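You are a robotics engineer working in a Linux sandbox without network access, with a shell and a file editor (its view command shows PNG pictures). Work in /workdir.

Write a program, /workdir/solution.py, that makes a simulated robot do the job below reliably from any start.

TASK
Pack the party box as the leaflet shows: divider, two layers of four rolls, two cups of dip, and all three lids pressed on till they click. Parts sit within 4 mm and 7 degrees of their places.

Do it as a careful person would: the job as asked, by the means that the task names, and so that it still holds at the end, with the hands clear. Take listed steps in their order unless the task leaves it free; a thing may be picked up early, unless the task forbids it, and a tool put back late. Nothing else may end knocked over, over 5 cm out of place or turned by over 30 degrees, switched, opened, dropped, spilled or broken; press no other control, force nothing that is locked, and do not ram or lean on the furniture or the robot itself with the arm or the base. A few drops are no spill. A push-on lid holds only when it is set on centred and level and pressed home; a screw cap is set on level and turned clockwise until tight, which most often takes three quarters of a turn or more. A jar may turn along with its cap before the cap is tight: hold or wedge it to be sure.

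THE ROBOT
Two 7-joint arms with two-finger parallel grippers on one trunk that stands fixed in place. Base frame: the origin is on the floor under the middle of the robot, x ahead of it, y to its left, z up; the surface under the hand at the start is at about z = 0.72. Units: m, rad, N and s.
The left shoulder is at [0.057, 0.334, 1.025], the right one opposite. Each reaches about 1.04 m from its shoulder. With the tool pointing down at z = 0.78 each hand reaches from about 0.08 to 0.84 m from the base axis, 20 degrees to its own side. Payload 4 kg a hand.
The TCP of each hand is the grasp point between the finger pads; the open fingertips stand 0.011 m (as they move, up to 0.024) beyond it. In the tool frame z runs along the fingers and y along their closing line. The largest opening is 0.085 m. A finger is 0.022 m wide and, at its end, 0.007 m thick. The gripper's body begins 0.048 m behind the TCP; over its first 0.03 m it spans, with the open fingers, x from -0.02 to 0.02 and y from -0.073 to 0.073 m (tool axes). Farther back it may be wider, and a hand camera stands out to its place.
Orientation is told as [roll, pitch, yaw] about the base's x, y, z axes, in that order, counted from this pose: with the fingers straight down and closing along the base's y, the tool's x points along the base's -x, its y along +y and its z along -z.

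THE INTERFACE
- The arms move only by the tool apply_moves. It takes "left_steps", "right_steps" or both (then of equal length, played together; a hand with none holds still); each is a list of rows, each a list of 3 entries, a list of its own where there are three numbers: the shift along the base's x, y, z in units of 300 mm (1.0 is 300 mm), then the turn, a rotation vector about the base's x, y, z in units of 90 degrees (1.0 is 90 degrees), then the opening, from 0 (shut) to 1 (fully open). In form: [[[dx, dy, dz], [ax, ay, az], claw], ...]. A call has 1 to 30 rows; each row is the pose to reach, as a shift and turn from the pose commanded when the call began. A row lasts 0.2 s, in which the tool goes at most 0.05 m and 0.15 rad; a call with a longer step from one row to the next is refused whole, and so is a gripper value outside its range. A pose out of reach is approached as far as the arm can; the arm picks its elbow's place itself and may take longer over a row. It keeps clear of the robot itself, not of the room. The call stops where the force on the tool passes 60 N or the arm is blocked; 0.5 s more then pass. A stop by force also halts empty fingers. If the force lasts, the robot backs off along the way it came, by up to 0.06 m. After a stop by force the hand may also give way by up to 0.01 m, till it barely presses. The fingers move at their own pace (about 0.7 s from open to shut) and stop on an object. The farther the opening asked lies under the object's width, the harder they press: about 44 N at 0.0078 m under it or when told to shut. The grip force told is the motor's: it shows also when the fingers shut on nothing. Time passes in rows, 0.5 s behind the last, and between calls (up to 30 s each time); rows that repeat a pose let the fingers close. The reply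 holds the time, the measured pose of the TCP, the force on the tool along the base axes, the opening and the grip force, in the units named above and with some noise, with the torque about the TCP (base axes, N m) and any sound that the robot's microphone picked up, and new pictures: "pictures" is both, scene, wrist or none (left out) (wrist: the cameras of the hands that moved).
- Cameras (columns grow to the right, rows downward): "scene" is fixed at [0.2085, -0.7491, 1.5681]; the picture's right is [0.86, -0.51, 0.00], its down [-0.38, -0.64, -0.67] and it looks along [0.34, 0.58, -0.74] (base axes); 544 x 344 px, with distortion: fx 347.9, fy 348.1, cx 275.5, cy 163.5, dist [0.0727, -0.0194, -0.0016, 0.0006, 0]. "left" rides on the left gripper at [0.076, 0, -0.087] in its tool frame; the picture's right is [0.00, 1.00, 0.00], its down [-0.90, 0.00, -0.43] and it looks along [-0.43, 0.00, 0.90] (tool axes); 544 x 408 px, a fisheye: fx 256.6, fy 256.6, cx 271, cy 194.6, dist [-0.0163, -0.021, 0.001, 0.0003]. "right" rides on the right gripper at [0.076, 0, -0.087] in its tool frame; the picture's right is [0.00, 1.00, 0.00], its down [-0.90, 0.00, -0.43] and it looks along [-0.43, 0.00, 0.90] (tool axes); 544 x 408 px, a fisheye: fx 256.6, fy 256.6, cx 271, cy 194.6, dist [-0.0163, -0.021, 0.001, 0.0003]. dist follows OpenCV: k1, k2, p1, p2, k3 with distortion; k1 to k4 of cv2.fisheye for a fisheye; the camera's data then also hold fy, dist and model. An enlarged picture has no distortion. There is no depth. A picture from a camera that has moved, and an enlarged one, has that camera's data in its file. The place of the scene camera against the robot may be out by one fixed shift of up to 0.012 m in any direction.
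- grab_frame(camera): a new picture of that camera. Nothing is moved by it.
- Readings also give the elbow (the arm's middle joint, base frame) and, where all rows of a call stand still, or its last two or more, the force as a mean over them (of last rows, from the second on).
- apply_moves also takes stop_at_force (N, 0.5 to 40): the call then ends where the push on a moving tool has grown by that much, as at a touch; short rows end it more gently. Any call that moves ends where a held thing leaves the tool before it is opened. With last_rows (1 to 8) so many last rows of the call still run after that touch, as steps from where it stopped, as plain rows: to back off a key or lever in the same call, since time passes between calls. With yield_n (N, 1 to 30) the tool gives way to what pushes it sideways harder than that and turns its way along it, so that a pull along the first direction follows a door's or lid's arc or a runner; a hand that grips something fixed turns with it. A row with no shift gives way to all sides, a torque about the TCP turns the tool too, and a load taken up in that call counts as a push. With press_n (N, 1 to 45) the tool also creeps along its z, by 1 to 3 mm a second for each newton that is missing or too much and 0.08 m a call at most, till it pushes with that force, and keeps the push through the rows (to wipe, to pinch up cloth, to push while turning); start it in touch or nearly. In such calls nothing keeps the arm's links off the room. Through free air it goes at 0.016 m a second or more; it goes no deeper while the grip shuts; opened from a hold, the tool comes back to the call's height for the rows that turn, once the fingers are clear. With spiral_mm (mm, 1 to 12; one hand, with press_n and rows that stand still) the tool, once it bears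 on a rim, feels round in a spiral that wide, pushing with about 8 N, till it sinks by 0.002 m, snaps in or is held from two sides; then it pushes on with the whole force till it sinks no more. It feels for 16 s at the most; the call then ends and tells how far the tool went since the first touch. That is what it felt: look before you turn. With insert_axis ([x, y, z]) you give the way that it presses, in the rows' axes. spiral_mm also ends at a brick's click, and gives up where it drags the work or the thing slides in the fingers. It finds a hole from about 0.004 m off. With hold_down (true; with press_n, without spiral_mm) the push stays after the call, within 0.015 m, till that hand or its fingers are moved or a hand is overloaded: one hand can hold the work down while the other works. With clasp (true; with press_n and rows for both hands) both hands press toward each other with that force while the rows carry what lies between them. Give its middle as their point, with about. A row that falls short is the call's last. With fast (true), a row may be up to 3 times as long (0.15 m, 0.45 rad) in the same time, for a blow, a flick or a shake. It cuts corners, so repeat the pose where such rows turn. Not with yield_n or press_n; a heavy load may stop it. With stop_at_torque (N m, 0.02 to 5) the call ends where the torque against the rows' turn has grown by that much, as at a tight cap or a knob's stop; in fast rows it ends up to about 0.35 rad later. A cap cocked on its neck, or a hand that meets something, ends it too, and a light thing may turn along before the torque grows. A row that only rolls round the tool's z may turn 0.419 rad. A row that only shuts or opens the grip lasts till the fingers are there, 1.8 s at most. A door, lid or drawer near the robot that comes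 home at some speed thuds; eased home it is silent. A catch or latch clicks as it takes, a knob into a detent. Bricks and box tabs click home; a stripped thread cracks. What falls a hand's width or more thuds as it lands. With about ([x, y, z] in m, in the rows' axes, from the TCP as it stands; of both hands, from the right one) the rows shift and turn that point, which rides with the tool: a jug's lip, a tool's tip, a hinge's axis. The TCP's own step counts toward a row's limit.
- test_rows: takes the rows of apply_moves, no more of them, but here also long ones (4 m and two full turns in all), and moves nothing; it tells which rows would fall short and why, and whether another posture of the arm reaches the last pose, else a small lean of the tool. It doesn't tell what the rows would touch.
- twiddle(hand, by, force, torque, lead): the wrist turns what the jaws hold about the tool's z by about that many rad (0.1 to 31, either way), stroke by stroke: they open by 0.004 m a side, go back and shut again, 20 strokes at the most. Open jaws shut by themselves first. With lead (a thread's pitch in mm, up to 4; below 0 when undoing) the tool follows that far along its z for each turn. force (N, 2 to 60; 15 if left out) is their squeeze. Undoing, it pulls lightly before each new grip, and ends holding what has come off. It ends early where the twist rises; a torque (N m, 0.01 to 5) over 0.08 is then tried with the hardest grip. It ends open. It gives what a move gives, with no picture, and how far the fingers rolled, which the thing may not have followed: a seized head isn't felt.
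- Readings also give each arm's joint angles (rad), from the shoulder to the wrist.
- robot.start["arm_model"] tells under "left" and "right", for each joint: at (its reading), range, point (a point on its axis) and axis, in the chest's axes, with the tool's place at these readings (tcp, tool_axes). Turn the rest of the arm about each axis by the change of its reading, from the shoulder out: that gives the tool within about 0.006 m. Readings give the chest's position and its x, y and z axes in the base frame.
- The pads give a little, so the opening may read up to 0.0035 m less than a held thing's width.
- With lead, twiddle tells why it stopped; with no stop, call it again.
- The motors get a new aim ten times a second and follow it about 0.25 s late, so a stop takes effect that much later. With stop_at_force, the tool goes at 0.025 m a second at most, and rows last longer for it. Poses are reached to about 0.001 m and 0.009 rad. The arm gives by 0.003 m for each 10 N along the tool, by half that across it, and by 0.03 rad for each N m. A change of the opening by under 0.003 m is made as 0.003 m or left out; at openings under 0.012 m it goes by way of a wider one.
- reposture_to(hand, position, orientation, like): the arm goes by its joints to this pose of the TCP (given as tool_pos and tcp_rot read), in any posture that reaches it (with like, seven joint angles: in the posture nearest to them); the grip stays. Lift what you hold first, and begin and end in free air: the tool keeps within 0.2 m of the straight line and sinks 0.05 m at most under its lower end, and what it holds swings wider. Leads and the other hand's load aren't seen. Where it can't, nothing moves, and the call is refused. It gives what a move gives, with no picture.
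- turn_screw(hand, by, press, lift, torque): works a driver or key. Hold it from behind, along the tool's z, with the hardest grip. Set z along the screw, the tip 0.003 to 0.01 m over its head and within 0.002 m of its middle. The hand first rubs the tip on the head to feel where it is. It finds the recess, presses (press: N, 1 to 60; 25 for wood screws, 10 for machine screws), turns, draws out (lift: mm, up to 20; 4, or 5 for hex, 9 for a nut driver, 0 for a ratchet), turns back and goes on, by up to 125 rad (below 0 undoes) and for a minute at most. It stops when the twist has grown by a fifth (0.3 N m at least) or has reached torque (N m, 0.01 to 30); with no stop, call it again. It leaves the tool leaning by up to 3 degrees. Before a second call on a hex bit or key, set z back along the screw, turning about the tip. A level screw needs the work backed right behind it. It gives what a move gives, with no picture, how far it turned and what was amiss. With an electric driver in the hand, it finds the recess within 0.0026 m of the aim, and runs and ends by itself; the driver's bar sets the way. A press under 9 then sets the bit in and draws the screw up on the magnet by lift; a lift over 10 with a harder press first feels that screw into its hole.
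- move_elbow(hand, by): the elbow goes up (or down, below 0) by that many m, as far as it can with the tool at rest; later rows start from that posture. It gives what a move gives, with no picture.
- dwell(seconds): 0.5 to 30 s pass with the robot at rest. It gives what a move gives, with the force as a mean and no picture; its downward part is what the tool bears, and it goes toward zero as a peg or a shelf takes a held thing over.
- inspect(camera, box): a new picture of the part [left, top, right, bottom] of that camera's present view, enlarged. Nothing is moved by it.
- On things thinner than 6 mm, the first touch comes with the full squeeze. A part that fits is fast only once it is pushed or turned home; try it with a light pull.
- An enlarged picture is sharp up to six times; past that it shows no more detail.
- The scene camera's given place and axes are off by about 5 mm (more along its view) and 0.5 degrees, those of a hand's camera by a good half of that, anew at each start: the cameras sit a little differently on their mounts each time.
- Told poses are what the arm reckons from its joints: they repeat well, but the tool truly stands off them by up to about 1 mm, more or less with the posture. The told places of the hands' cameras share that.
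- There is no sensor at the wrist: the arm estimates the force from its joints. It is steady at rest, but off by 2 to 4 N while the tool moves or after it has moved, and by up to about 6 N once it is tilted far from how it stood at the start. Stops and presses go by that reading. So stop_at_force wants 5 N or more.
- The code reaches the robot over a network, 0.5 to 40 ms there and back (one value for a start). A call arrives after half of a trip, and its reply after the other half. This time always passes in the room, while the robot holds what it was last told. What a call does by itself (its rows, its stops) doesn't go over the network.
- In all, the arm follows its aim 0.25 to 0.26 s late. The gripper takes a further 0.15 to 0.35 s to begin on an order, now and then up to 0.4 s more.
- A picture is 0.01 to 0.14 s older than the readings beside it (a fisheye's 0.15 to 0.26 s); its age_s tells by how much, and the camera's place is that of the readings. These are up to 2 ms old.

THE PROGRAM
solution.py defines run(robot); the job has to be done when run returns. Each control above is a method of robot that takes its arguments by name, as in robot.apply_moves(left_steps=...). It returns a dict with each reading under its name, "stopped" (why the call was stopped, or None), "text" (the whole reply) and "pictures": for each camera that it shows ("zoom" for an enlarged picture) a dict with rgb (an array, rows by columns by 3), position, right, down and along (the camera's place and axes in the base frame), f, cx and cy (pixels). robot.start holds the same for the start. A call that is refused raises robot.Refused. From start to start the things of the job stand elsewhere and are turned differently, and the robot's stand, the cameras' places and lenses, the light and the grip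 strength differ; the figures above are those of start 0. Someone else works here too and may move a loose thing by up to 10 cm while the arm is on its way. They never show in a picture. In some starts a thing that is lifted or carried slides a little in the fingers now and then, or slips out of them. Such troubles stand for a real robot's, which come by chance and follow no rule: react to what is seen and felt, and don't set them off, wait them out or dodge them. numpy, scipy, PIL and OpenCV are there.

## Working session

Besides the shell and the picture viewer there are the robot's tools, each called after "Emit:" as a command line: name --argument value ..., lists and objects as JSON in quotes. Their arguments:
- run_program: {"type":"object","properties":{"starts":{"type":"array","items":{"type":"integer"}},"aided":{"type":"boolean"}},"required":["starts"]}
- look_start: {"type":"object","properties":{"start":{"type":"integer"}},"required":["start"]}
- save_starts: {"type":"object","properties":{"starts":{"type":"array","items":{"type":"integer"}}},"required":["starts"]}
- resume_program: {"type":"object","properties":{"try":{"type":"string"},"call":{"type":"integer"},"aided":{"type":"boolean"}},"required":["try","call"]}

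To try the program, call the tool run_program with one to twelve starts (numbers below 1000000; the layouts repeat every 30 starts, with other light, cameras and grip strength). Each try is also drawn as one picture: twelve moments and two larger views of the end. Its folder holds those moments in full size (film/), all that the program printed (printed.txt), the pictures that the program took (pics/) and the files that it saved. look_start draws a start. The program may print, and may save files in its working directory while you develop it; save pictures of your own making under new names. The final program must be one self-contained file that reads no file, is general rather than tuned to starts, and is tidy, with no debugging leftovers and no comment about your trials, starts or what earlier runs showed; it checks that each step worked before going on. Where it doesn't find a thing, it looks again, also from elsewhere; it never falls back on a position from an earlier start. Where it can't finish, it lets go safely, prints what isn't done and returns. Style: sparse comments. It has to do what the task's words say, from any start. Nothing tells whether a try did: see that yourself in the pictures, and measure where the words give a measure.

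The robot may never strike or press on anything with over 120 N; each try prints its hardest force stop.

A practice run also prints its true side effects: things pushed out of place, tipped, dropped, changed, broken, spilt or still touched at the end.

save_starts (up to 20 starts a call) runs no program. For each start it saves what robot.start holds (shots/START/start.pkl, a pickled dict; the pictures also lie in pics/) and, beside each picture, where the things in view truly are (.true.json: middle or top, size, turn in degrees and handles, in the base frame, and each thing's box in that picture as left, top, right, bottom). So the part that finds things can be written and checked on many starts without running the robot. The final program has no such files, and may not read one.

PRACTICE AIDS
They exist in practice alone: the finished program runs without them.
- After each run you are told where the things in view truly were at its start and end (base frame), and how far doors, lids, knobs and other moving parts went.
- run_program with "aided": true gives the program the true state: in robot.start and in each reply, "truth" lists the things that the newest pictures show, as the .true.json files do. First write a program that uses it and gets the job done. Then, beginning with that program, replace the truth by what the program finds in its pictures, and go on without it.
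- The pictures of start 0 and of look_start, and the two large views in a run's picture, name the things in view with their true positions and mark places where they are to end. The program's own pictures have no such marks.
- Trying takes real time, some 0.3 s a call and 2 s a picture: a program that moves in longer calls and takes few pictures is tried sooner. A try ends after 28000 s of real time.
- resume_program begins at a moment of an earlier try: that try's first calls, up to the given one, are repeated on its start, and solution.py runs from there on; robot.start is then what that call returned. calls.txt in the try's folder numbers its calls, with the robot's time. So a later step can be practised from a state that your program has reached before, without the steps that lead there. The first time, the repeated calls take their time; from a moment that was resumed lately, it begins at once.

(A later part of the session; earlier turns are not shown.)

```bash
cd /workdir; cat dev/src/4job.py; cat dev/dbg.py dev/off.py dev/build.sh dev/l.sh; cat /tmp/e.py
```

```text
LINER_AT = 35 * MM
FLUTES = (-46.5 * MM, -15.5 * MM, 15.5 * MM, 46.5 * MM)
CUPS_AT = (-68.5 * MM, 29.7 * MM)
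SEATED = 4.2 * MM


def around(point, radius):
    return point + radius * np.array([X, -X, Y, -Y])


def resting(shape, at, yaw=0.0):
    return Pose(level(at, FLOOR + shape.height), yaw)


class Packer:
    def __init__(self, robot):
        self.arms = Arm(robot, 'right'), Arm(robot, 'left')
        self.box = None
        self.overview, self.sightings = [], {}

    # Finding things

    def use(self, arm):
        if arm is not self.arm:
            self.arm.park()
            self.arm = arm

    def spot(self, u, v, z, turn=0.0):
        """A place in the box, with a yaw that suits the hand."""
        return Pose(level(self.box([u, v, 0]), z), handy(self.box.yaw + turn))

    def middle(self):
        return self.box.at if self.box else np.array([0.47, -0.2, TABLE])

    def is_loose(self, shape, pose):
        return shape is Box or (np.abs(self.box.local(pose.at)[:2]) > (0.11, 0.07)).any()

    def survey(self, points):
        self.sightings = {}
        self.overview = [(self.arm.look(level(p, TABLE), 0.44, ahead=0.09, tilt=15 * DEG), p) for p in points]

    def sighted(self, shape):
        if shape not in self.sightings:
            self.sightings[shape] = kept = []
            for view, point in self.overview:
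                for pose in detect(view, shape, resting(shape, point).at, 0.3, 16):
                    if self.is_loose(shape, pose) and all(apart(pose.at, other.at) > shape.spacing for other in kept):
                        kept.append(pose)
            kept.sort(key=lambda pose: -pose.score)
            kept[:] = [pose for pose in kept if pose.score > kept[0].score - 0.2]
            log('sighted', shape.name, len(kept), kept)
        return self.sightings[shape]

    def examine(self, shape, guess):
        """Looks closely at a thing and follows it if it was moved. Gives its pose and the picture."""
        height = 0.19
        for _ in range(5):
            view = self.arm.look(guess.at, height, handy(guess.yaw + np.pi / 2) if shape is Box else np.pi)
            pose = fit([view], shape, guess, shape.free, (6, 3, 1.5, 1))
            if not shape.is_at(view, pose) or pose.score < 0.85:
                found = [p for p in detect(view, shape, guess.at, 0.17) if self.is_loose(shape, p)]
                found = [p for p in found if p.score > found[0].score - 0.25]
                log('search', shape.name, height, pose, found)
                pose = min(found, key=lambda p: apart(p.at, guess.at), default=None)
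            if pose is None:
                if height > 0.2:
                    break
                height = 0.34
                continue
            pose = Pose(pose.at, guess.yaw + wrap(pose.yaw - guess.yaw), score=pose.score)
            if height < 0.2 and apart(pose.at, guess.at) < 30 * MM:
                return pose, view
            guess, height = pose, 0.19
        return None, None

    def find(self, shape, choose=lambda sightings: sightings[0]):
        sweeps = ([(0, 0)] if shape is Box else [(0, -0.28), (0, 0.3)], [(0.1, -0.4), (0.1, 0), (0.1, 0.4)],
                  [(-0.12, 0.4), (-0.12, 0), (-0.12, -0.4)], None)
        for sweep in sweeps:
            while self.sighted(shape):
                guess = choose(self.sighted(shape))
                self.sighted(shape).remove(guess)
                pose, view = self.examine(shape, guess)
                if pose:
                    return pose, view
            if sweep:
                self.survey([self.middle() + (x, y, 0) for x, y in sweep])
        raise Trouble(f'no {shape.name} to be found')

    def see_box(self):
        pose, view = self.examine(Box, self.box)
        if pose is None:
            self.overview, self.sightings = [], {}
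            pose, view = self.find(Box)
        log('box', pose, apart(pose.at, self.box.at) / MM) if apart(pose.at, self.box.at) > 3 * MM else None
        guess = Pose(level(pose.at, RIM), self.box.yaw + wrap(pose.yaw - self.box.yaw))
        self.box = fit([view], Box, guess, 'xya', (1.5, 1))
        return view

    def calibrate(self, arm):
        """Finds the box and, from seeing it in several ways, how the camera sits on the hand."""
        self.use(arm)
        self.sightings = {Box: [self.box] if self.box else []}
        for x, y in ((0, 0), (0.1, 0.1), (0, 0), (0, -0.25), (0, 0.3), (-0.1, 0), (0, 0)):
            for guess in self.sighted(Box)[:1]:
                views = [arm.look(guess.at, height, yaw * DEG, side=side) for yaw, height, side in
                         ((180, 0.3, 0), (110, 0.22, 0), (180, 0.2, 0.1), (180, 0.2, -0.1), (250, 0.22, 0), (180, 0.16, 0))]
                box = fit(views, Box, Pose(level(guess.at, RIM), guess.yaw), 'xya', (7, 5, 3, 1.5, 0.8), arm.mount)
                scores = [fit([view], Box, box, 'z', (1,)).score for view in views]
                log('mount', arm.side, np.round(arm.mount[:3] / MM, 1), np.round(arm.mount[3:] / DEG, 2), box, np.round(scores, 2))
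                if min(scores) > 0.6:
                    ways = [Pose(box.at, box.yaw + turn) for turn in (0, np.pi)]
                    log('ribs', [[round(Box.ribbed(view, way)) for view in views] for way in ways])
                    self.box = max(ways, key=lambda way: sum(Box.ribbed(view, way) for view in views))
                    return
                arm.mount[:] = 0
            self.survey([self.middle() + (x, y, 0)])
        raise Trouble('the box cannot be seen clearly')

    def prepare(self):
        right, left = self.arms
        left.posture(*PARKS['left'])
        right.posture(np.array([0.42, -0.25, 1.06]), turned(np.pi))
        self.calibrate(right)
        self.calibrate(left)
        self.use(right)
        self.overview, self.sightings = [], {}

    def still_there(self, view):
        box = fit([view], Box, self.box, 'xya', (2.5, 1.2, 0.8))
        log('  box', np.round(self.box.local(box.at)[:2] / MM, 2), round((box.yaw - self.box.yaw) / DEG, 2), round(box.score, 2)) if box.score < 0.7 or apart(box.at, self.box.at) > MM else None
        if box.score < 0.45 or apart(box.at, self.box.at) > 2.5 * MM:
            return False
        self.box = box
        return True

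    def visit(self, approach):
        """Goes to a pose by the box, anew if the box was moved meanwhile. Gives the picture from there."""
        for _ in range(4):
            view = approach()
            if self.still_there(view):
                return view
            self.see_box()
        raise Trouble('the box does not stay in its place')

    # Handling things

    def roomy_yaw(self, shape, pose, view):
        """The way to take a round thing for which the fingers come down on the plainest ground."""
        spots = np.array([(x * MM, s * (shape.radius + y * MM), -shape.depth)
                          for s in (-1, 1) for x in range(-12, 13, 3) for y in range(4, 19, 2)])

        def cost(yaw):
            way = Pose(pose.at, yaw)
            tones = np.log(view.sample(view.rgb.sum(-1), way(spots)) + 30).reshape(2, -1)
            return np.ptp(tones, axis=1).sum() + 10 * abs(self.arm.pitch([way])) + 0.1 * abs(yaw - np.pi)
        return min(np.arange(90, 271, 15) * DEG, key=cost)

    def fetch(self, shape, goal):
        """Finds a part, with the arm that best reaches both it and its goal."""
        def choose(sightings):
            def effort(choice):
                arm, pose = choice
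                stretch = max(arm.stretch(p.at + 0.03 * Z, p.rot) for p in (pose, goal))
                return max(stretch, REACH - 0.02) + 0.005 * (arm is not self.arm) + 0.01 * apart(pose.at, goal.at)
            arm, pose = min(((arm, pose) for arm in self.arms for pose in sightings), key=effort)
            self.use(arm)
            return pose
        return self.find(shape, choose)

    def pick(self, shape, pose, first, goal):
        """Picks up a part that was seen in the `first` picture."""
        arm = self.arm
        pose = Pose(pose.at, handy(pose.yaw) if 'a' in shape.free else self.roomy_yaw(shape, pose, first))
        pitch = Rot.from_rotvec(arm.pitch([pose.moved(0.03 * Z), goal.moved(0.04 * Z)]) * Y)
        arm.source, arm.opening = pose, shape.openings[0] * MM

        def hand():
            r = pose.rot * pitch
            return pose.at - shape.depth * Z + r.apply(Z) * tips(shape.width), r

        p, r = hand()
        arm.travel(p + (shape.depth + 25 * MM) * Z, r, hold=3)
        view = arm.view()
        top = fit([first, view], shape, pose, shape.free + 'z', (4, 2, 1.2)).at[2]
        log('  top', round((top - FLOOR - shape.height) / MM, 1))
        top = min((FLOOR + shape.height, TABLE + shape.height, top), key=lambda z: abs(z - top) + 3 * MM * (z == top))
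        near = fit([view], shape, Pose(level(pose.at, top), pose.yaw), shape.free, (3, 1.5, 1))
        log('near', shape.name, near, np.round((near.at - pose.at) / MM, 1), 'pitch', round(pitch.as_rotvec()[1] / DEG))
        if not shape.is_at(view, near) or apart(near.at, pose.at) > 4 * MM:
            raise Slip
        arm.source = pose = near
        p, r = hand()
        arm.go(p + (shape.depth + 10 * MM) * Z, r)
        if arm.go(p, r, step=0.005, stop_at_force=7) and arm.pos[2] > p[2] + 2 * MM:
            raise Slip
        arm.settle(p, r, 0.8 * MM)
        for _ in range(5):
            for opening in shape.openings[1:]:
                arm.grip(opening * MM)
            log('grip', arm.width, arm.squeeze)
            if arm.width < shape.width + 0.45 * MM or arm.squeeze > 5:
                break
        if abs(arm.width - shape.width) > max(2 * MM, 0.04 * shape.width):
            raise Slip
        arm.load = shape
        arm.hold(pose if shape.width > 15 * MM else Pose.of(pose.at, arm.rot * pitch.inv()))
        self.rise()

    def regard(self, view, zoom=False):
        """Measures how the load sits in the hand."""
        arm, expected = self.arm, self.arm.carried()
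        shape = IN_HAND.get(arm.load, arm.load)
        pose = max((fit([view], shape, expected, shape.loose, reaches) for reaches in ((1, 0.6), (3, 2, 1.2, 0.8))),
                   key=lambda p: p.score)
        if pose.score < 0.75:
            starts = [Pose(expected([x, 0, z]), expected.yaw, expected.lean + expected.rot.apply(Y) * pitch)
                      for x in (-6 * MM, 0, 6 * MM) for z in (0, -4 * MM) for pitch in (-8 * DEG, 0, 8 * DEG)]
            poses = [fit([view], shape, start, shape.loose, (4, 2, 1.2, 0.8)) for start in starts]
            pose = max([pose] + poses, key=lambda p: p.score - 10 * np.linalg.norm(p.at - expected.at))
        if pose.score < 0.45:
            log('not in hand', pose)
            raise Slip
        if zoom:
            view = arm.zoom(view, around(pose.at - shape.height / 2 * Z, shape.size + 6 * MM))
            pose = fit([view], shape, pose, shape.loose, (1, 0.6, 0.4))
        log('held', shape.name, np.round(expected.local(pose.at) / MM, 1), np.round((expected.rot.inv() * pose.rot).as_rotvec() / DEG, 1), round(pose.score, 2)) if pose.score < 0.75 or np.linalg.norm(expected.local(pose.at)) > 1.5 * MM else None
        arm.hold(pose)
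        return view

    def hover(self, goal, z, turn=0.0):
        """The load over its goal, with its bottom at this height."""
        return Pose(level(goal.at, z + self.arm.load.height), goal.yaw + turn)

    def over(self, goal, z):
        """The load over its goal, with the fingertips at this height."""
        p, r = self.arm.hand_for(goal)
        lowest = min((p + r.apply([x, 0, -tips(self.arm.width)]))[2] for x in (-11 * MM, 11 * MM))
        return goal.moved((z - lowest) * Z)

    def bring(self, aim, gap=5 * MM):
        """Carries the load over its place, a gap above the rim."""
        def approach():
            arm.travel(*arm.hand_for(self.hover(aim(), RIM + gap)), hold=3)
            return arm.view()

        arm = self.arm
        self.regard(self.see_box())
        return self.visit(approach)

    def home_in(self, goal, within):
        arm = self.arm
        p, r = arm.hand_for(goal)
        arm.settle(p, r, within, r.inv().apply(goal.at - arm.load.height * Z - p))

    def lower(self, goal, within=2.5 * MM):
        """Lowers the load until it stands on something. Tells whether that is at its goal."""
        arm = self.arm
        arm.shift((goal.at[2] - 1.5 * MM - arm.carried().at[2]) * Z, step=0.003, stop_at_force=8)
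        log('lowered', round((arm.carried().at[2] - goal.at[2]) / MM, 1), arm.read('wrist_force'), bool(arm.reply['stopped']))
        return arm.carried().at[2] < goal.at[2] + within

    def rise(self):
        self.arm.go(level(self.arm.pos, self.arm.clear()), step=0.02)

    def release(self, opening):
        self.arm.let_go(opening)
        self.rise()

    def poise(self, point, yaw):
        """Holds the shut fingertips just over a point in the box. Tells whether the box has stayed."""
        arm = self.arm
        arm.opening = 0.0
        r = turned(yaw)
        r = r * Rot.from_rotvec(arm.pitch([Pose(point + tips(0) * Z, yaw)]) * Y)
        p = point + r.apply(Z) * tips(0) + abs(r.apply(X)[2]) * 11 * MM * Z
        arm.travel(p + 25 * MM * Z, r, hold=3)
        if not self.still_there(arm.view()):
            return False
        arm.go(p + 4 * MM * Z, r, step=0.01, stop_at_force=8)
        if not arm.reply['stopped']:
            arm.settle(p + 4 * MM * Z, r, 0.7 * MM)
        return True

    def nudge(self, point, way, yaw=None, depth=4 * MM):
        """Slides a thing by a light touch on its top."""
        arm = self.arm
        if self.poise(point, handy(np.arctan2(way[1], way[0]) + np.pi / 2) if yaw is None else yaw):
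            stopped = arm.shift(-(4 * MM + depth) * Z, step=0.0006, stop_at_force=6)
            log('  nudge', np.round(self.box.rot.inv().apply(way)[:2] / MM, 1), 'touch', round((arm.pos[2] - tips(0) - point[2]) / MM, 1), bool(stopped), arm.read('wrist_force'))
            arm.shift(way, step=0.0008)
        self.rise()

    def push(self, point, yaw):
        """Presses on a lid until it clicks, or as hard as any lid could need."""
        arm, clicks = self.arm, self.arm.clicks
        if self.poise(point, yaw):
            lowest = arm.pos[2] - 12 * MM
            while arm.clicks == clicks and arm.read('wrist_force')[2] < 51 and arm.pos[2] > lowest:
                if arm.shift(-2.5 * MM * Z, step=0.0013, hold=1):
                    break
            log('  push', round((arm.pos[2] - lowest) / MM - 8, 1), arm.read('wrist_force'), arm.clicks > clicks)
        self.rise()

    def attempt(self, shape, aim, place, secure):
        """Takes a part, places it and makes sure of it; again if it was moved away, slipped or went astray."""
        astray = None
        for _ in range(7):
            try:
                pose, view = astray or self.fetch(shape, aim())
                self.pick(shape, pose, view, aim())
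                place()
< truncated lines 316-383 >
...t[2]*1e3-54, 1), 'STOP' if stopped else 'in')
                if not stopped and self.lower(goal, 12 * MM):
                    return True
                arm.shift((low + Divider.height - arm.carried().at[2]) * Z)
            return False

        def slide_in():
            for _ in range(4):
                if enter():
                    return self.release(15 * MM)
                self.rise()
            raise Trouble('the divider does not go in')

        self.attempt(Divider, aim, slide_in, lambda: self.stray(Divider, aim, 'xya'))

    def liner(self, layer):
        def aim():
            return self.spot(LINER_AT, 0, FLOOR + layer * Liner.height, np.pi / 2)

        def set_in():
            for _ in range(5):
                self.regard(self.bring(aim))
                self.home_in(self.hover(aim(), RIM + 3 * MM), 0.5 * MM)
                if self.lower(aim(), 3.5 * MM):
                    return self.release(15 * MM)
                self.rise()
            raise Trouble('the liner does not go in')

        self.attempt(Liner, aim, set_in, lambda: self.stray(Liner, aim, 'xyzarp'))

    def roll(self, layer, flute):
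        top = FLOOR + layer * Liner.height

        def aim():
            return self.spot(LINER_AT + flute, 0, top - 14 * MM, np.pi / 2)

        def lay():
            """The fingers do not fit in a flute, and they need room from the divider and the wall."""
            arm = self.arm
            self.regard(self.bring(aim))
            room = (26 if layer == 1 else 21) * MM
            u = np.clip(LINER_AT + flute, Box.slot + 1.5 * MM + room, 100.5 * MM - room)
            goal = self.over(self.spot(u, 0, top, np.pi / 2), top + (1 + layer * 0.7) * MM)
            self.home_in(Pose(level(goal.at, arm.carried().at[2]), goal.yaw), 0.6 * MM)
            arm.go(*arm.hand_for(goal), step=0.005, stop_at_force=7)
            self.release(24 * MM)

        def straighten():
            for _ in range(6):
                pose, miss, _ = self.check(Roll, aim, 'xya')
                if np.linalg.norm(miss) < 3 * MM and abs(pose.yaw - aim().yaw) < 5.5 * DEG:
                    return
                riding = np.linalg.norm(miss) > 7.5 * MM
                self.nudge(pose.at + (Roll.height + 4 * MM * riding) * Z, miss, aim().yaw, 2.5 * MM)
            raise Trouble('a roll does not lie in its flute')

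        self.attempt(Roll, aim, lay, straighten)

    def cup_spot(self, side, above=0.0):
        return self.spot(CUPS_AT[0], side * CUPS_AT[1], FLOOR + Cup.height + above, np.pi / 2)

    def look_at_cup(self, side):
        return self.visit(lambda: self.arm.look(self.cup_spot(side).at, 0.15, self.cup_spot(side).yaw, ahead=0.0))

    def see_cup(self, side):
        view, spot = self.look_at_cup(side), self.cup_spot(side)
        cup = fit([view], Cup, spot, 'xy', (6, 3, 1.5))
        if not Cup.is_at(view, cup):
            cup = min(detect(view, Cup, spot.at, 0.035), key=lambda p: apart(p.at, spot.at), default=None)
        if cup is None:
            raise Trouble('a cup does not stand in its place')
        cup = fit([self.arm.zoom(view, around(cup.at, 0.036))], Cup, Pose(cup.at, spot.yaw), 'xy', (1.2, 0.6, 0.4))
        log('cup', np.round(self.box.local(cup.at)[:2] / MM, 2), round(cup.score, 2))
        return cup

    def see_lid(self, side):
        view, spot = self.look_at_cup(side), self.cup_spot(side, SEATED)
        rough = max((fit([view], CupLid, spot.moved(heading(a) * 4 * MM), 'xyz', (7, 4, 2)) for a in np.arange(4) * np.pi / 2),
                    key=lambda lid: lid.score - 10 * abs(lid.at[2] - spot.at[2]))
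        close = self.arm.zoom(view, around(spot.at, 0.044))
        starts = [Pose(level(rough.at, spot.at[2] + tilt * 25 * MM), spot.yaw, heading(a) * tilt)
                  for tilt, count in ((0, 1), (8 * DEG, 6), (22 * DEG, 4)) for a in spot.yaw + np.arange(count) * 2 * np.pi / count]
        lids = [fit([close], CupLid, start, 'xyzrp', (3, 2, 1.2, 0.6)) for start in starts]
        lid = max(lids, key=lambda lid: lid.score and np.exp(-(lid.misses / 0.4) ** 2).mean())
        log('lid', np.round(self.box.local(lid.at) / MM + (0, 0, 22), 1), np.round(self.box.rot.inv().apply(lid.rot.apply(Z))[:2] / DEG, 1), round(lid.score, 2))
        if lid.score < 0.4:
            raise Trouble('a lid does not lie on its cup')
        return lid

    def centre(self, side, see, within):
        """Slides a cup by the inner side of its rim or lid until it is in its place."""
        for tries_left in range(5, -1, -1):
            pose = see(side)
            miss = level(self.cup_spot(side).at - pose.at, 0)
            u, v, _ = np.abs(self.box.rot.inv().apply(miss))
            if u < 2.4 * MM and v < (within if tries_left > 1 else max(within, 2 * MM)):
                return
            if tries_left:
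                self.nudge(pose.at - side * 14 * MM * self.box.rot.apply(Y), miss + 0.4 * MM * unit(miss))
        raise Trouble('a cup cannot be set in its place')

    def cup(self, side):
        def aim():
            return self.cup_spot(side)

        def stand():
            """The fingers do not fit beside it in the box, so they let go just over the rim."""
            arm = self.arm
            self.regard(self.bring(aim, 8 * MM), zoom=True)
            goal = self.over(aim(), RIM + 1.2 * MM)
            self.home_in(Pose(level(goal.at, arm.carried().at[2]), goal.yaw), 0.6 * MM)
            if not arm.go(*arm.hand_for(goal), step=0.005, stop_at_force=8):
                self.home_in(goal, 0.4 * MM)
            log('release', np.round(self.box.local(arm.carried().at - Cup.height * arm.carried().rot.apply(Z)) / MM, 1), np.round(arm.carried().lean[:2] / DEG, 1))
            self.release(55 * MM)

        self.attempt(Cup, aim, stand, lambda: self.centre(side, self.see_cup, 1.3 * MM))

    def cup_lid(self, side):
        cup = clicks = None

        def drop():
            def approach():
                nonlocal cup, goal
                cup = self.see_cup(side)
                goal = self.over(cup, RIM + 1.5 * MM)
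                arm.travel(*arm.hand_for(goal.moved(6 * MM * Z)), hold=3)
                return arm.view()

            nonlocal cup, clicks
            arm, goal = self.arm, None
            clicks = arm.clicks
            self.regard(self.see_box(), zoom=True)
            self.regard(self.visit(approach), zoom=True)
            goal = self.over(cup, RIM + 1.5 * MM)
            arm.go(*arm.hand_for(goal), step=0.004, stop_at_force=8)
            self.home_in(goal, 0.2 * MM)
            cup = self.box.local(cup.at)
            self.release(60 * MM)

        def seat():
            for _ in range(12):
                lid = self.see_lid(side)
                miss = level(self.box(cup) - lid.at, 0)
                low = level(lid.rot.apply(Z), 0)
                if lid.tilt < 2.5 * DEG and lid.at[2] < FLOOR + Cup.height + 6.5 * MM:
                    self.push(lid.at, lid.yaw)
                    if self.arm.clicks > clicks:
                        return self.centre(side, self.see_lid, (1.3 if side < 0 else 2.4) * MM)
                elif 2.5 * DEG <= lid.tilt < 15 * DEG:
                    self.nudge(lid(11.5 * MM * lid.rot.inv().apply(unit(low))), -unit(low) * (np.linalg.norm(miss) + MM))
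                else:
                    self.nudge(lid.at + 8 * MM * lid.tilt * Z, miss, depth=16 * MM * lid.tilt + 4 * MM)
            raise Trouble('a cup lid does not click')

        self.attempt(CupLid, lambda: self.cup_spot(side, SEATED), drop, seat)

    def box_lid(self):
        def aim():
            return self.spot(0, 0, RIM + BoxLid.height - 7 * MM)

        def set_on():
            for x, y in np.array([(0, 0), (0, 0), (0, 1), (0, -1), (1, 0), (-1, 0)]) * MM:
                self.regard(self.bring(aim, 25 * MM))
                goal = self.hover(aim().moved(self.box.rot.apply([x, y, 0])), RIM + 3 * MM)
                self.arm.go(*self.arm.hand_for(goal), step=0.01)
                self.home_in(goal, 0.3 * MM)
                if self.lower(aim(), 3.5 * MM):
                    return self.release(30 * MM)
                self.rise()
            raise Trouble('the box lid does not go on')

        def press():
            pose, miss, view = self.check(BoxLid, aim, 'xyzarp')
            clicks = self.arm.clicks
            if np.linalg.norm(miss) < 4 * MM and pose.tilt < 1.5 * DEG:
                self.push(level(pose.at, aim().at[2]), pose.yaw)
                pose, miss, view = self.check(BoxLid, aim, 'xyzarp')
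            return None if self.arm.clicks > clicks else (pose, view)

        self.attempt(BoxLid, aim, set_on, press)

    def steps(self):
        yield 'finding the box', self.prepare, ()
        yield 'divider', self.divider, ()
        for layer in (1, 2):
            yield f'liner {layer}', self.liner, (layer,)
            for i, flute in enumerate(FLUTES):
                yield f'roll {i + 1} of layer {layer}', self.roll, (layer, flute)
        for i, side in enumerate((-1, 1)):
            yield f'cup {i + 1}', self.cup, (side,)
        for i, side in enumerate((-1, 1)):
            yield f'cup lid {i + 1}', self.cup_lid, (side,)
        yield 'box lid', self.box_lid, ()


def run(robot):
    packer = Packer(robot)
    steps = list(packer.steps())
    for i, (name, step, arguments) in enumerate(steps):
        if skip(name): continue  #dev
        log('==', name, packer.arm.reply['clock'])
        try:
            step(*arguments)
        except (Trouble, robot.Refused) as trouble:
            print(f'Stopped: {trouble}. Not done:', ', '.join(step[0] for step in steps[i:]))
            break
    else:
        print('The box is packed and all three lids clicked.')
    try:
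        packer.put_back()
        packer.arm.park()
    except (Trouble, robot.Refused) as trouble:
        print(f'The arm could not be drawn back: {trouble}')


import pickle, sys
np.set_printoptions(suppress=True, linewidth=200)
Pose.__repr__ = lambda p: f'[{p.at[0]*1e3:.1f} {p.at[1]*1e3:.1f} {p.at[2]*1e3:.1f} a{p.yaw/DEG:.1f}' + (f' l{p.lean[0]/DEG:.1f},{p.lean[1]/DEG:.1f}' if p.tilt else '') + f' s{p.score:.2f}]'
_n, _last, _chk = [0], [None], [None]
_log = open('log.txt', 'w')
def log(*a):
    print(f'{_n[0]:03d}', *a, file=_log, flush=True, end=' ' if a[0] == 'CHECK' and _last[0] else '\n')
    if a[0] == 'CHECK' and _last[0]: _chk[0] = a[2] * MM; truth(_last[0], a[1])
def truth(t, name):
    b = [x for x in t if x['name'] == 'party box']
    if not b: return print(file=_log)
    box = Pose(level(b[0]['centre'], RIM), (b[0]['yaw'] + 180) * DEG); out = []
    for x in t:
        c = box.local(np.array(x['centre']))
        if (name in x['name']) and (name != 'roll' or apart(c, _chk[0]) < 0.016) and abs(c[0]) < 0.11 and abs(c[1]) < 0.07: out.append(f"({c[0]*1e3:.0f} {c[1]*1e3:.0f} {c[2]*1e3:.0f} a{wrap(x['yaw']*DEG-box.yaw, np.pi/2)/DEG:.0f} t{x['tilt']})")
    print('true', *out, file=_log, flush=True)
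def keep(view, arm, tag):
    _n[0] += 1; name = f'{_n[0]:03d}{tag}_{sys._getframe(2).f_code.co_name if sys._getframe(2).f_code.co_name != "look" else sys._getframe(3).f_code.co_name}'
    pic = dict(view.picture); ok, png = cv2.imencode('.png', pic.pop('rgb')[:, :, ::-1]); open(name + '.png', 'wb').write(png.tobytes())
    pickle.dump(dict(picture=pic, pos=arm.pos, rot=arm.rot.as_quat(), width=arm.width, mount=arm.mount.copy(), truth=_last[0],
                     load=arm.load and (arm.load.__name__, arm.carried().at, arm.carried().rot.as_quat())), open(name + '.pkl', 'wb'))
def _view(self):
    o = self.robot.grab_frame(camera=self.side); v = View(o['pictures'][self.side], self); _last[0] = o.get('truth'); keep(v, self, self.side[0]); return v
Arm.view = _view
_zoom = Arm.zoom
def _z(self, wide, points):
    v = _zoom(self, wide, points); keep(v, self, self.side[0] + 'z'); return v
Arm.zoom = _z
SKIP = ()
def skip(name): return any(name.startswith(s) for s in SKIP)
import pickle,glob,types,os,sys,time
src=''.join(open(f).read() for f in sorted(glob.glob('/workdir/dev/src/[1-4]*.py')))
exec(compile(src,'src','exec'),globals())
np.set_printoptions(suppress=True, linewidth=200)
Pose.__repr__ = lambda p: f'[{p.at[0]*1e3:.2f} {p.at[1]*1e3:.2f} {p.at[2]*1e3:.2f} a{p.yaw/DEG:.2f}' + (f' l{p.lean[0]/DEG:.1f},{p.lean[1]/DEG:.1f}' if p.tilt else '') + f' s{p.score:.2f}]'
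def log(*a): pass
def path(run,n): return glob.glob(f'/workdir/runs/{run:03d}_*/{n:03d}[lr]*.pkl')[0]
def load(f,n=None,mount=None):
    if n is not None: f=path(f,n)
    d=pickle.load(open(f,'rb'))
    if 'tcp' in d: d.update(pos=d['tcp'],rot=(Rot.from_quat(d['tool'])*DOWN.inv()).as_quat(),width=d['opening'],load=None)
    else: d['picture']['rgb']=cv2.imread(f[:-4]+'.png')[:,:,::-1]
    L=d['load']; held=L and Pose.of(L[1],Rot.from_quat(L[2]))
    a=types.SimpleNamespace(pos=d['pos'],rot=Rot.from_quat(d['rot']),width=d['width'],mount=d['mount'] if mount is None else mount,load=L and globals()[L[0]],carried=lambda:held)
    v=View(d['picture'],a); v.truth=d['truth']; v.name=os.path.basename(f)[:-4]; v.held=held; v.used=a.mount; return v
def things(v, name): return [t for t in v.truth if name in t['name']]
def draw(v,shape,pose,sc=1,im=None):
    if im is None: im=cv2.resize(v.picture['rgb'][:,:,::-1],None,fx=sc,fy=sc,interpolation=cv2.INTER_CUBIC)
    e=shape.outline(pose.local(v.eye)); p=pose(e[:,:3]); ok=v.sees(p)
    for (a,b),k in zip((v.project(p)+0.5)*sc-0.5,ok):
        if abs(a)+abs(b)<1e4: cv2.circle(im,(int(a*8),int(b*8)),7,(0,255,0) if k else (255,0,255),-1,cv2.LINE_AA,3)
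    return im
def sheet(ims,cols=3,out='/workdir/pics/m.png',sc=1):
    ims=[cv2.resize(i,None,fx=sc,fy=sc,interpolation=cv2.INTER_AREA) for i in ims]
    H=max(i.shape[0] for i in ims);W=max(i.shape[1] for i in ims)
    ims=[np.pad(i,((0,H-i.shape[0]),(0,W-i.shape[1]),(0,0))) for i in ims]
    while len(ims)%cols: ims.append(ims[0]*0)
    cv2.imwrite(out,np.vstack([np.hstack(ims[i:i+cols]) for i in range(0,len(ims),cols)]))
cd /workdir; cat dev/src/[1-4]*.py dev/dbg.py > solution.py; echo "$1" >> solution.py
cd /tmp && python - <<'P'
import runpy,builtins,dis,types
g=runpy.run_path('/workdir/solution.py')
def walk(c):
    for i in dis.get_instructions(c):
        if i.opname=='LOAD_GLOBAL' and i.argval not in g and not hasattr(builtins,i.argval): print('UNDEFINED',i.argval,c.co_name)
    for k in c.co_consts:
        if isinstance(k,types.CodeType): walk(k)
walk(compile(open('/workdir/solution.py').read(),'s','exec'))
P
# l.sh [run] [width]: log(s) of the last or given run
cd /workdir; r=${1:-$(ls runs | tail -1 | cut -c1-3)}; for d in runs/${r}_*; do echo "## $d"; cut -c1-${2:-200} $d/log.txt; done
def sub(f,a,b):
    s=open(f).read(); assert s.count(a)==1,(f,a,s.count(a)); open(f,'w').write(s.replace(a,b))
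def between(f,a,b,new):
    s=open(f).read(); i=s.index(a); j=s.index(b,i+1) if b else len(s); open(f,'w').write(s[:i]+new+s[j:])
C,F,S,J=['/workdir/dev/src/'+n for n in ('1core.py','2fit.py','3shapes.py','4job.py')]
```

```bash
cd /workdir; sed -n 305,390p dev/src/4job.py; bash dev/l.sh 036 170 | head -150
```

```text
            log('  push', round((arm.pos[2] - lowest) / MM - 8, 1), arm.read('wrist_force'), arm.clicks > clicks)
        self.rise()

    def attempt(self, shape, aim, place, secure):
        """Takes a part, places it and makes sure of it; again if it was moved away, slipped or went astray."""
        astray = None
        for _ in range(7):
            try:
                pose, view = astray or self.fetch(shape, aim())
                self.pick(shape, pose, view, aim())
                place()
            except Slip:
                arm = self.arm
                log('SLIP', shape.name, arm.pos, bool(arm.load))
                last = arm.carried() if arm.load else arm.source
                self.release(max(arm.opening, shape.openings[1] * MM))
                if self.is_loose(shape, last):
                    astray, self.sightings[shape] = None, [resting(shape, last.at, last.yaw)]
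                    continue
            astray = secure()
            if not astray:
                return
        raise Trouble(f'the {shape.name} could not be put in its place')

    def check(self, shape, aim, free):
        """Where a placed part is, how far that is from its place, and the picture."""
        view = self.see_box()
        goal = aim()
        starts = [goal.moved(goal.rot.apply(X) * x * MM) for x in (0, -8, 8)]
        pose = max((fit([view], shape, start, free, (4, 2.5, 1.5, 1)) for start in starts), key=lambda p: p.score)
        log('CHECK', shape.name, np.round(self.box.local(pose.at) / MM, 1), np.round((goal.rot.inv() * pose.rot).as_rotvec() / DEG, 1), round(pose.score, 2))
        if pose.score < 0.5:
            raise Trouble(f'the {shape.name} is not to be seen in its place')
        return pose, goal.at - pose.at, view

    def stray(self, shape, aim, free):
        """A part that does not sit in its place, with the picture of it."""
        pose, miss, view = self.check(shape, aim, free)
        if np.hypot(*miss[:2]) > 3.2 * MM or abs(miss[2]) > 3.2 * MM or pose.tilt > 3 * DEG:
            return pose, view
        return None

    def put_back(self):
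        """Sets the load down where it was taken."""
        arm = self.arm
        try:
            if arm.load:
                opening = arm.load.openings[0] * MM
                arm.travel(*arm.hand_for(arm.source.moved(20 * MM * Z)))
                self.home_in(arm.source.moved(20 * MM * Z), 0.5 * MM)
                self.lower(arm.source.moved(1.5 * MM * Z))
                self.release(opening)
        except Slip:
            self.release(arm.opening + 8 * MM)

    # The leaflet's steps

    def divider(self):
        def aim():
            return self.spot(Box.slot, 0, FLOOR + Divider.height, np.pi / 2)

        def enter():
            """Turned a little it passes the rim easily, and it centres the box as it is straightened."""
            arm, low = self.arm, RIM + Box.ribs + 7 * MM
            self.regard(self.bring(aim, 8 * MM))
            arm.go(*arm.hand_for(self.hover(aim(), RIM + 8 * MM, 20 * DEG)))
            if not self.lower(self.hover(aim(), low + 1.5 * MM, 20 * DEG)):
                return False
            arm.go(*arm.hand_for(self.hover(aim(), low)))
            for near, far in np.array([(0, 0), (0, 0), (0, 0.5), (0, -0.5), (0.4, 0.4), (-0.4, -0.4)]) * MM:
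                arm.wait(2)
                view = arm.view()
                if not self.still_there(view) or not self.still_there(self.regard(view, zoom=True)):
                    break
                goal = aim()
                goal = Pose(goal([goal.local(arm.carried().at)[0], (near + far) / 2, 0]), goal.yaw + (far - near) / 0.118)
                self.home_in(self.hover(goal, low), 0.25 * MM)
                stopped = arm.shift(-13 * MM * Z, step=0.0012, stop_at_force=6)
                log('  try', near / MM, far / MM, round(arm.carried().at[2]*1e3-54, 1), 'STOP' if stopped else 'in')
                if not stopped and self.lower(goal, 12 * MM):
                    return True
                arm.shift((low + Divider.height - arm.carried().at[2]) * Z)
            return False

        def slide_in():
            for _ in range(4):
## runs/036_start0
000 == finding the box 0.0
001 sighted box 1 [[577.6 -144.4 782.6 a96.3 s1.00]]
007 mount right [1.4 0.6 2.2] [ 0.09 -0.04  0.03] [577.4 -146.3 782.0 a96.3 s0.99] [1.   1.   1.   1.   1.   0.97]
007 ribs [[90, 90, 90, 90, 90, 90], [-14, -15, 2, -13, -1, -7]]
013 mount left [ 2.1  3.6 -3. ] [-0.18 -0.08 -0.07] [578.3 -143.0 782.0 a96.5 s1.00] [1.   1.   1.   1.   0.98 1.  ]
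013 ribs [[90, 90, 90, 90, 90, 90], [-2, -5, -5, -4, -1, -5]]
013 == divider 42.0
013 sighted divider 0 []
015 sighted divider 1 [[503.9 -538.6 778.0 a-0.1 s1.00]]
017   top -0.6
017 near divider [504.1 -537.8 778.0 a179.8 s1.00] [-0.4 -0.   0. ] pitch 0
017 grip 0.0027 38.8
018 box [577.5 -146.3 782.0 a96.2 s0.98] 3.4563989336633005
018 held divider [ 0.4  1.5 -0. ] [-0. -0. -0.] 0.91
019 lowered -1.3 [0.4 1.1 0.2] False
021 STOP stopped in row 11 (right hand): the force on the tool changed by as much as was asked; the commanded pose now 
021   try 0.0 0.0 767.0 STOP
023   try 0.0 0.0 761.3 in
023 lowered 0.4 [-1.   0.8  0.3] False
024 CHECK divider [-35.2   0.7  -4. ] [ 0.   0.  -0.1] 0.81 true (-34 0 -31 a0 t0)
024 == liner 1 129.8
024 sighted liner 2 [[667.4 -495.8 751.5 a-0.2 s0.86], [667.4 -345.4 749.4 a-0.3 s0.85]]
025 search liner 0.19 [667.4 -346.4 749.4 a-0.2 s0.80] [[667.7 -346.5 750.8 a-0.2 s0.97], [667.1 -496.7 750.7 a-0.2 s0.87]]
026   top 1.1
026 near liner [667.7 -346.3 750.0 a179.8 s0.71] [ 0.   0.2 -0.8] pitch 0
026 grip 0.0027 38.8
027 held liner [-0.4  0.7  1.5] [-0.  -0.3 -0.1] 0.9
028 lowered 1.4 [-2.   0.2  5.3] False
029 CHECK liner [ 35.    0.5 -32. ] [-0.3  0.1 -0.1] 0.91 true (35 -0 -45 a0 t0)
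029 == roll 1 of layer 1 163.7
029 sighted roll 10 [[668.3 274.3 734.0 a-0.0 s0.96], [668.4 219.2 734.0 a0.1 s0.93], [668.4 108.6 734.0 a-0.0 s0.91], [559.5 109.0 734.0 a0.0 s0.89], [559.5 219.6 734.0 
030 search roll 0.19 [560.3 107.7 734.0 a-0.2 s0.72] [[669.3 163.7 734.0 a0.0 s1.00], [560.8 274.8 734.0 a-0.3 s0.96], [669.2 220.2 734.0 a3.9 s0.85], [560.5 163.2 734.0 
031 search roll 0.19 [560.2 163.1 734.0 a-0.4 s0.78] [[669.0 218.5 734.0 a0.0 s1.00], [669.1 275.3 734.0 a3.7 s0.86], [560.3 274.5 734.0 a-0.3 s0.83], [560.2 163.1 734.0 
032   top 1.3
032 near roll [559.5 162.7 734.0 a179.7 s0.67] [-0.6 -0.4  0. ] pitch 0
032 SLIP roll [0.5605 0.1622 0.7835] False
033 search roll 0.19 [560.2 162.9 734.0 a179.7 s0.80] [[669.0 218.4 734.0 a-0.0 s1.00], [669.0 275.2 734.0 a3.9 s0.85], [560.2 162.9 734.0 a-0.2 s0.81], [560.3 218.2 734.
034   top 1.7
034 near roll [559.4 162.8 734.0 a179.6 s0.67] [-0.8 -0.1  0. ] pitch 0
034 SLIP roll [0.5607 0.1627 0.7846] False
035 search roll 0.19 [559.9 163.2 734.0 a179.7 s0.69] [[668.8 218.8 734.0 a-0.1 s1.00], [560.2 274.2 734.0 a-0.3 s0.87], [668.8 275.6 734.0 a3.8 s0.86], [560.1 218.7 734.
036 search roll 0.19 [560.4 218.1 734.0 a179.7 s0.72] [[669.2 273.5 734.0 a0.0 s1.00], [560.6 273.6 734.0 a-0.3 s0.83]]
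037 search roll 0.19 [560.6 273.1 734.0 a179.6 s0.78] [[669.2 273.5 734.0 a0.0 s0.90], [560.5 273.1 734.0 a-0.3 s0.81]]
038   top 0.0
038 near roll [560.1 273.0 734.0 a179.7 s0.69] [-0.4 -0.1  0. ] pitch 22
038 SLIP roll [0.5511 0.2735 0.7812] False
039 search roll 0.19 [560.0 275.8 734.0 a179.8 s0.76] [[560.0 275.8 734.0 a-0.1 s0.80]]
040   top 1.9
040 near roll [559.1 275.6 734.0 a180.0 s0.67] [-0.9 -0.2  0. ] pitch 2
040 SLIP roll [0.5595 0.2761 0.7841] False
041 search roll 0.19 [559.9 275.7 734.0 a179.8 s0.72] []
043 search roll 0.19 [559.9 275.6 734.0 a179.9 s0.67] []
045 search roll 0.19 [560.0 275.7 734.0 a179.9 s0.67] [[669.0 219.6 734.0 a-0.0 s0.79]]
047 sighted roll 8 [[667.4 277.7 734.0 a0.2 s1.00], [559.8 277.7 734.0 a-0.1 s1.00], [667.8 167.2 734.0 a0.2 s0.96], [667.7 222.4 734.0 a0.2 s0.94], [668.1 111.9 734.0 a0
048 search roll 0.19 [560.2 107.6 734.0 a-0.5 s0.69] [[560.7 275.0 734.0 a-0.3 s0.96], [669.1 163.6 734.0 a0.1 s0.89], [560.5 219.4 734.0 a-0.3 s0.89], [669.1 220.2 734.0
049 search roll 0.19 [560.2 162.8 734.0 a-0.5 s0.80] [[669.2 218.4 734.0 a0.0 s1.00], [560.6 273.9 734.0 a-0.2 s0.87], [669.2 275.1 734.0 a3.7 s0.83], [560.2 162.8 734.0 
050   top 1.9
050 near roll [559.5 162.6 734.0 a179.6 s0.69] [-0.7 -0.2  0. ] pitch 0
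050 SLIP roll [0.56   0.1625 0.7842] False
051 search roll 0.19 [560.3 162.9 734.0 a179.6 s0.76] [[669.2 218.4 734.0 a-0.0 s1.00], [560.8 273.8 734.0 a-0.4 s0.91], [669.3 275.1 734.0 a3.9 s0.86], [560.5 218.3 734.
052 search roll 0.19 [560.5 217.9 734.0 a179.8 s0.76] [[669.4 273.6 734.0 a0.0 s1.00], [560.6 273.6 734.0 a-0.3 s0.83], [560.5 217.9 734.0 a-0.1 s0.76]]
053   top 1.2
053 near roll [559.8 218.0 734.0 a179.8 s0.69] [-0.7  0.1  0. ] pitch 8
053 SLIP roll [0.5568 0.2184 0.7834] False
054 search roll 0.19 [560.1 221.0 734.0 a179.9 s0.74] [[668.7 277.2 734.0 a0.1 s1.00], [668.8 221.8 734.0 a0.0 s0.83], [669.0 109.3 734.0 a175.9 s0.82], [669.0 165.0 734.
055 search roll 0.19 [559.8 275.9 734.0 a180.0 s0.80] [[559.7 275.9 734.0 a0.0 s0.78]]
056   top 1.2
056 near roll [559.5 275.6 734.0 a180.0 s0.69] [-0.2 -0.4  0. ] pitch 2
056 SLIP roll [0.559  0.2757 0.7844] False
## runs/036_start22
000 == finding the box 0.0
001 sighted box 1 [[557.6 -240.1 777.6 a83.3 s1.00]]
007 mount right [ 0.4 -1.2 -3.4] [0.   0.03 0.29] [559.4 -242.0 782.0 a83.0 s0.98] [1.   1.   1.   1.   0.99 0.99]
007 ribs [[90, 90, 90, 90, 90, 90], [-3, -5, -15, -1, -6, -3]]
013 mount left [ 1.5  3.2 -4.6] [ 0.4  -0.2   0.04] [558.5 -241.0 782.0 a83.0 s0.94] [1.   1.   1.   1.   0.95 0.98]
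013 ribs [[90, 90, 90, 90, 90, 90], [-9, 6, -9, -12, -13, -3]]
013 == divider 42.0
013 sighted divider 0 []
015 sighted divider 1 [[504.5 -637.3 778.0 a0.2 s1.00]]
017   top -0.3
017 near divider [504.3 -637.0 778.0 a179.9 s1.00] [-0.4 -0.2  0. ] pitch 0
017 grip 0.0029 31.2
019 lowered -1.4 [1.4 0.1 1.5] False
020   box [-0.5  -1.05] 0.13 0.99
021 STOP stopped in row 10 (right hand): the force on the tool changed by as much as was asked; the commanded pose now 
021   try 0.0 0.0 767.8 STOP
023 STOP stopped in row 10 (right hand): the force on the tool changed by as much as was asked; the commanded pose now 
023   try 0.0 0.0 768.2 STOP
025 STOP stopped in row 10 (right hand): the force on the tool changed by as much as was asked; the commanded pose now 
025   try 0.0 0.5 767.9 STOP
027 STOP stopped in row 10 (right hand): the force on the tool changed by as much as was asked; the commanded pose now 
027   try 0.0 -0.5 767.7 STOP
029   try 0.4 0.4 761.8 in
029 lowered 0.1 [-1.4 -0.3  4.6] False
030 CHECK divider [-35.1   0.7  -4. ] [0.  0.  0.3] 0.82 true (-35 1 -31 a0 t0)
030 == liner 1 179.4
030 sighted liner 2 [[668.4 -594.1 750.9 a-0.2 s0.89], [668.1 -443.9 751.9 a-0.3 s0.74]]
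032   top 0.9
032 near liner [667.9 -444.9 750.0 a179.9 s0.80] [-0.1  0.1 -1.9] pitch 0
032 grip 0.0029 30.9
034 lowered 0.9 [-0.3 -1.2  7.3] False
035 CHECK liner [ 34.1   1.3 -31.4] [-0.2  0.3  0. ] 0.98 true (34 1 -45 a0 t0)
035 == roll 1 of layer 1 218.5
035 sighted roll 8 [[659.1 121.0 734.0 a1.7 s1.00], [657.8 176.2 734.0 a1.7 s1.00], [660.1 65.6 734.0 a0.8 s1.00], [661.4 10.4 734.0 a0.9 s1.00], [550.6 174.0 734.0 a1.7 
036 search roll 0.19 [553.1 7.1 734.0 a1.1 s0.74] [[549.5 174.3 734.0 a0.4 s1.00], [550.7 118.6 734.0 a0.5 s0.98], [660.7 66.0 734.0 a2.4 s0.92], [662.0 9.7 734.0 a0.1 s0
037   top 0.9
037 near roll [552.9 6.8 734.0 a180.8 s0.69] [-0.2 -0.4  0. ] pitch 0
037 SLIP roll [0.5531 0.0077 0.7831] False
038 search roll 0.19 [553.5 7.3 734.0 a181.1 s0.81] [[549.8 174.4 734.0 a0.4 s1.00], [551.0 118.5 734.0 a0.7 s0.98], [661.0 66.8 734.0 a4.6 s0.96], [552.3 62.8 734.0 a0.6
039   top 1.0
039 near roll [553.0 6.5 734.0 a181.0 s0.67] [-0.5 -0.9  0. ] pitch 0
039 SLIP roll [0.5538 0.0075 0.7829] False
040 search roll 0.19 [553.3 7.0 734.0 a181.0 s0.74] [[549.6 174.0 734.0 a0.5 s1.00], [660.8 65.8 734.0 a2.5 s1.00], [550.9 118.2 734.0 a0.6 s0.98], [662.0 9.3 734.0 a0.1 
041 search roll 0.19 [552.2 62.4 734.0 a180.8 s0.83] [[549.8 173.5 734.0 a0.6 s0.98], [659.8 121.1 734.0 a2.4 s0.96], [661.0 64.6 734.0 a0.1 s0.90], [658.5 176.8 734.0 a3
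042   top 1.5
042 near roll [551.4 61.8 734.0 a180.8 s0.70] [-0.8 -0.7  0. ] pitch 0
042 SLIP roll [0.552  0.0624 0.7834] False
043 search roll 0.19 [552.1 61.9 734.0 a181.0 s0.72] [[659.5 120.7 734.0 a2.4 s0.96], [549.6 173.0 734.0 a0.6 s0.94], [660.8 64.1 734.0 a0.1 s0.90], [658.2 176.1 734.0 a3
044   top 1.5
044 near roll [551.6 61.9 734.0 a180.9 s0.67] [-0.5 -0.   0. ] pitch 0
044 SLIP roll [0.5513 0.0613 0.7835] False
045 search roll 0.19 [552.2 62.1 734.0 a181.0 s0.80] [[549.8 173.2 734.0 a0.6 s0.98], [660.9 64.4 734.0 a0.0 s0.90], [659.6 121.5 734.0 a4.6 s0.88], [658.4 176.4 734.0 a3
046   top 1.3
046 near roll [551.7 61.8 734.0 a180.8 s0.70] [-0.5 -0.3  0. ] pitch 0
046 SLIP roll [0.5524 0.0625 0.7828] False
047 search roll 0.19 [552.2 62.2 734.0 a181.0 s0.81] [[549.8 173.5 734.0 a0.6 s0.96], [659.7 121.7 734.0 a4.7 s0.96], [661.0 64.6 734.0 a0.1 s0.90], [658.5 176.7 734.0 a3
048   top 1.4
048 near roll [551.6 61.9 734.0 a180.8 s0.65] [-0.6 -0.4  0. ] pitch 0
048 SLIP roll [0.552  0.0619 0.7829] False
049 search roll 0.19 [551.9 62.2 734.0 a180.9 s0.81] [[659.4 120.9 734.0 a2.5 s0.96], [549.4 173.2 734.0 a0.6 s0.89], [660.6 64.5 734.0 a0.1 s0.85], [658.2 176.5 734.0 a3
050   top 1.4
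050 near roll [551.6 62.0 734.0 a180.8 s0.67] [-0.2 -0.3  0. ] pitch 0
050 SLIP roll [0.5517 0.0629 0.7831] False
## runs/036_start3
000 == finding the box 0.0
001 sighted box 1 [[382.9 -129.2 779.1 a89.6 s1.00]]
007 mount right [-1.   0.1 -2.5] [ 0.09  0.16 -0.33] [384.2 -130.1 782.0 a89.9 s1.00] [1. 1. 1. 1. 1. 1.]
007 ribs [[90, 90, 90, 90, 90, 90], [-6, -6, -9, -4, -5, -8]]
013 mount left [ 1.7 -0.9  6.2] [0.4  0.16 0.04] [384.2 -130.4 782.0 a90.1 s0.99] [1.   1.   1.   1.   1.   0.82]
013 ribs [[90, 90, 90, 90, 90, 90], [1, -12, -7, -4, -6, -6]]
013 == divider 42.0
013 sighted divider 0 []
015 sighted divider 1 [[305.1 -529.2 778.0 a2.0 s0.89]]
017   top -0.3
017 near divider [305.2 -528.8 778.0 a181.6 s1.00] [-0.5  0.   0. ] pitch 0
017 grip 0.0027 25.2
019 lowered -2.1 [ 2.1 -0.7  2.2] False
021   try 0.0 0.0 761.4 in
021 STOP stopped in row 13 (right hand): the force on the tool changed by as much as was asked; the commanded pose now 
```

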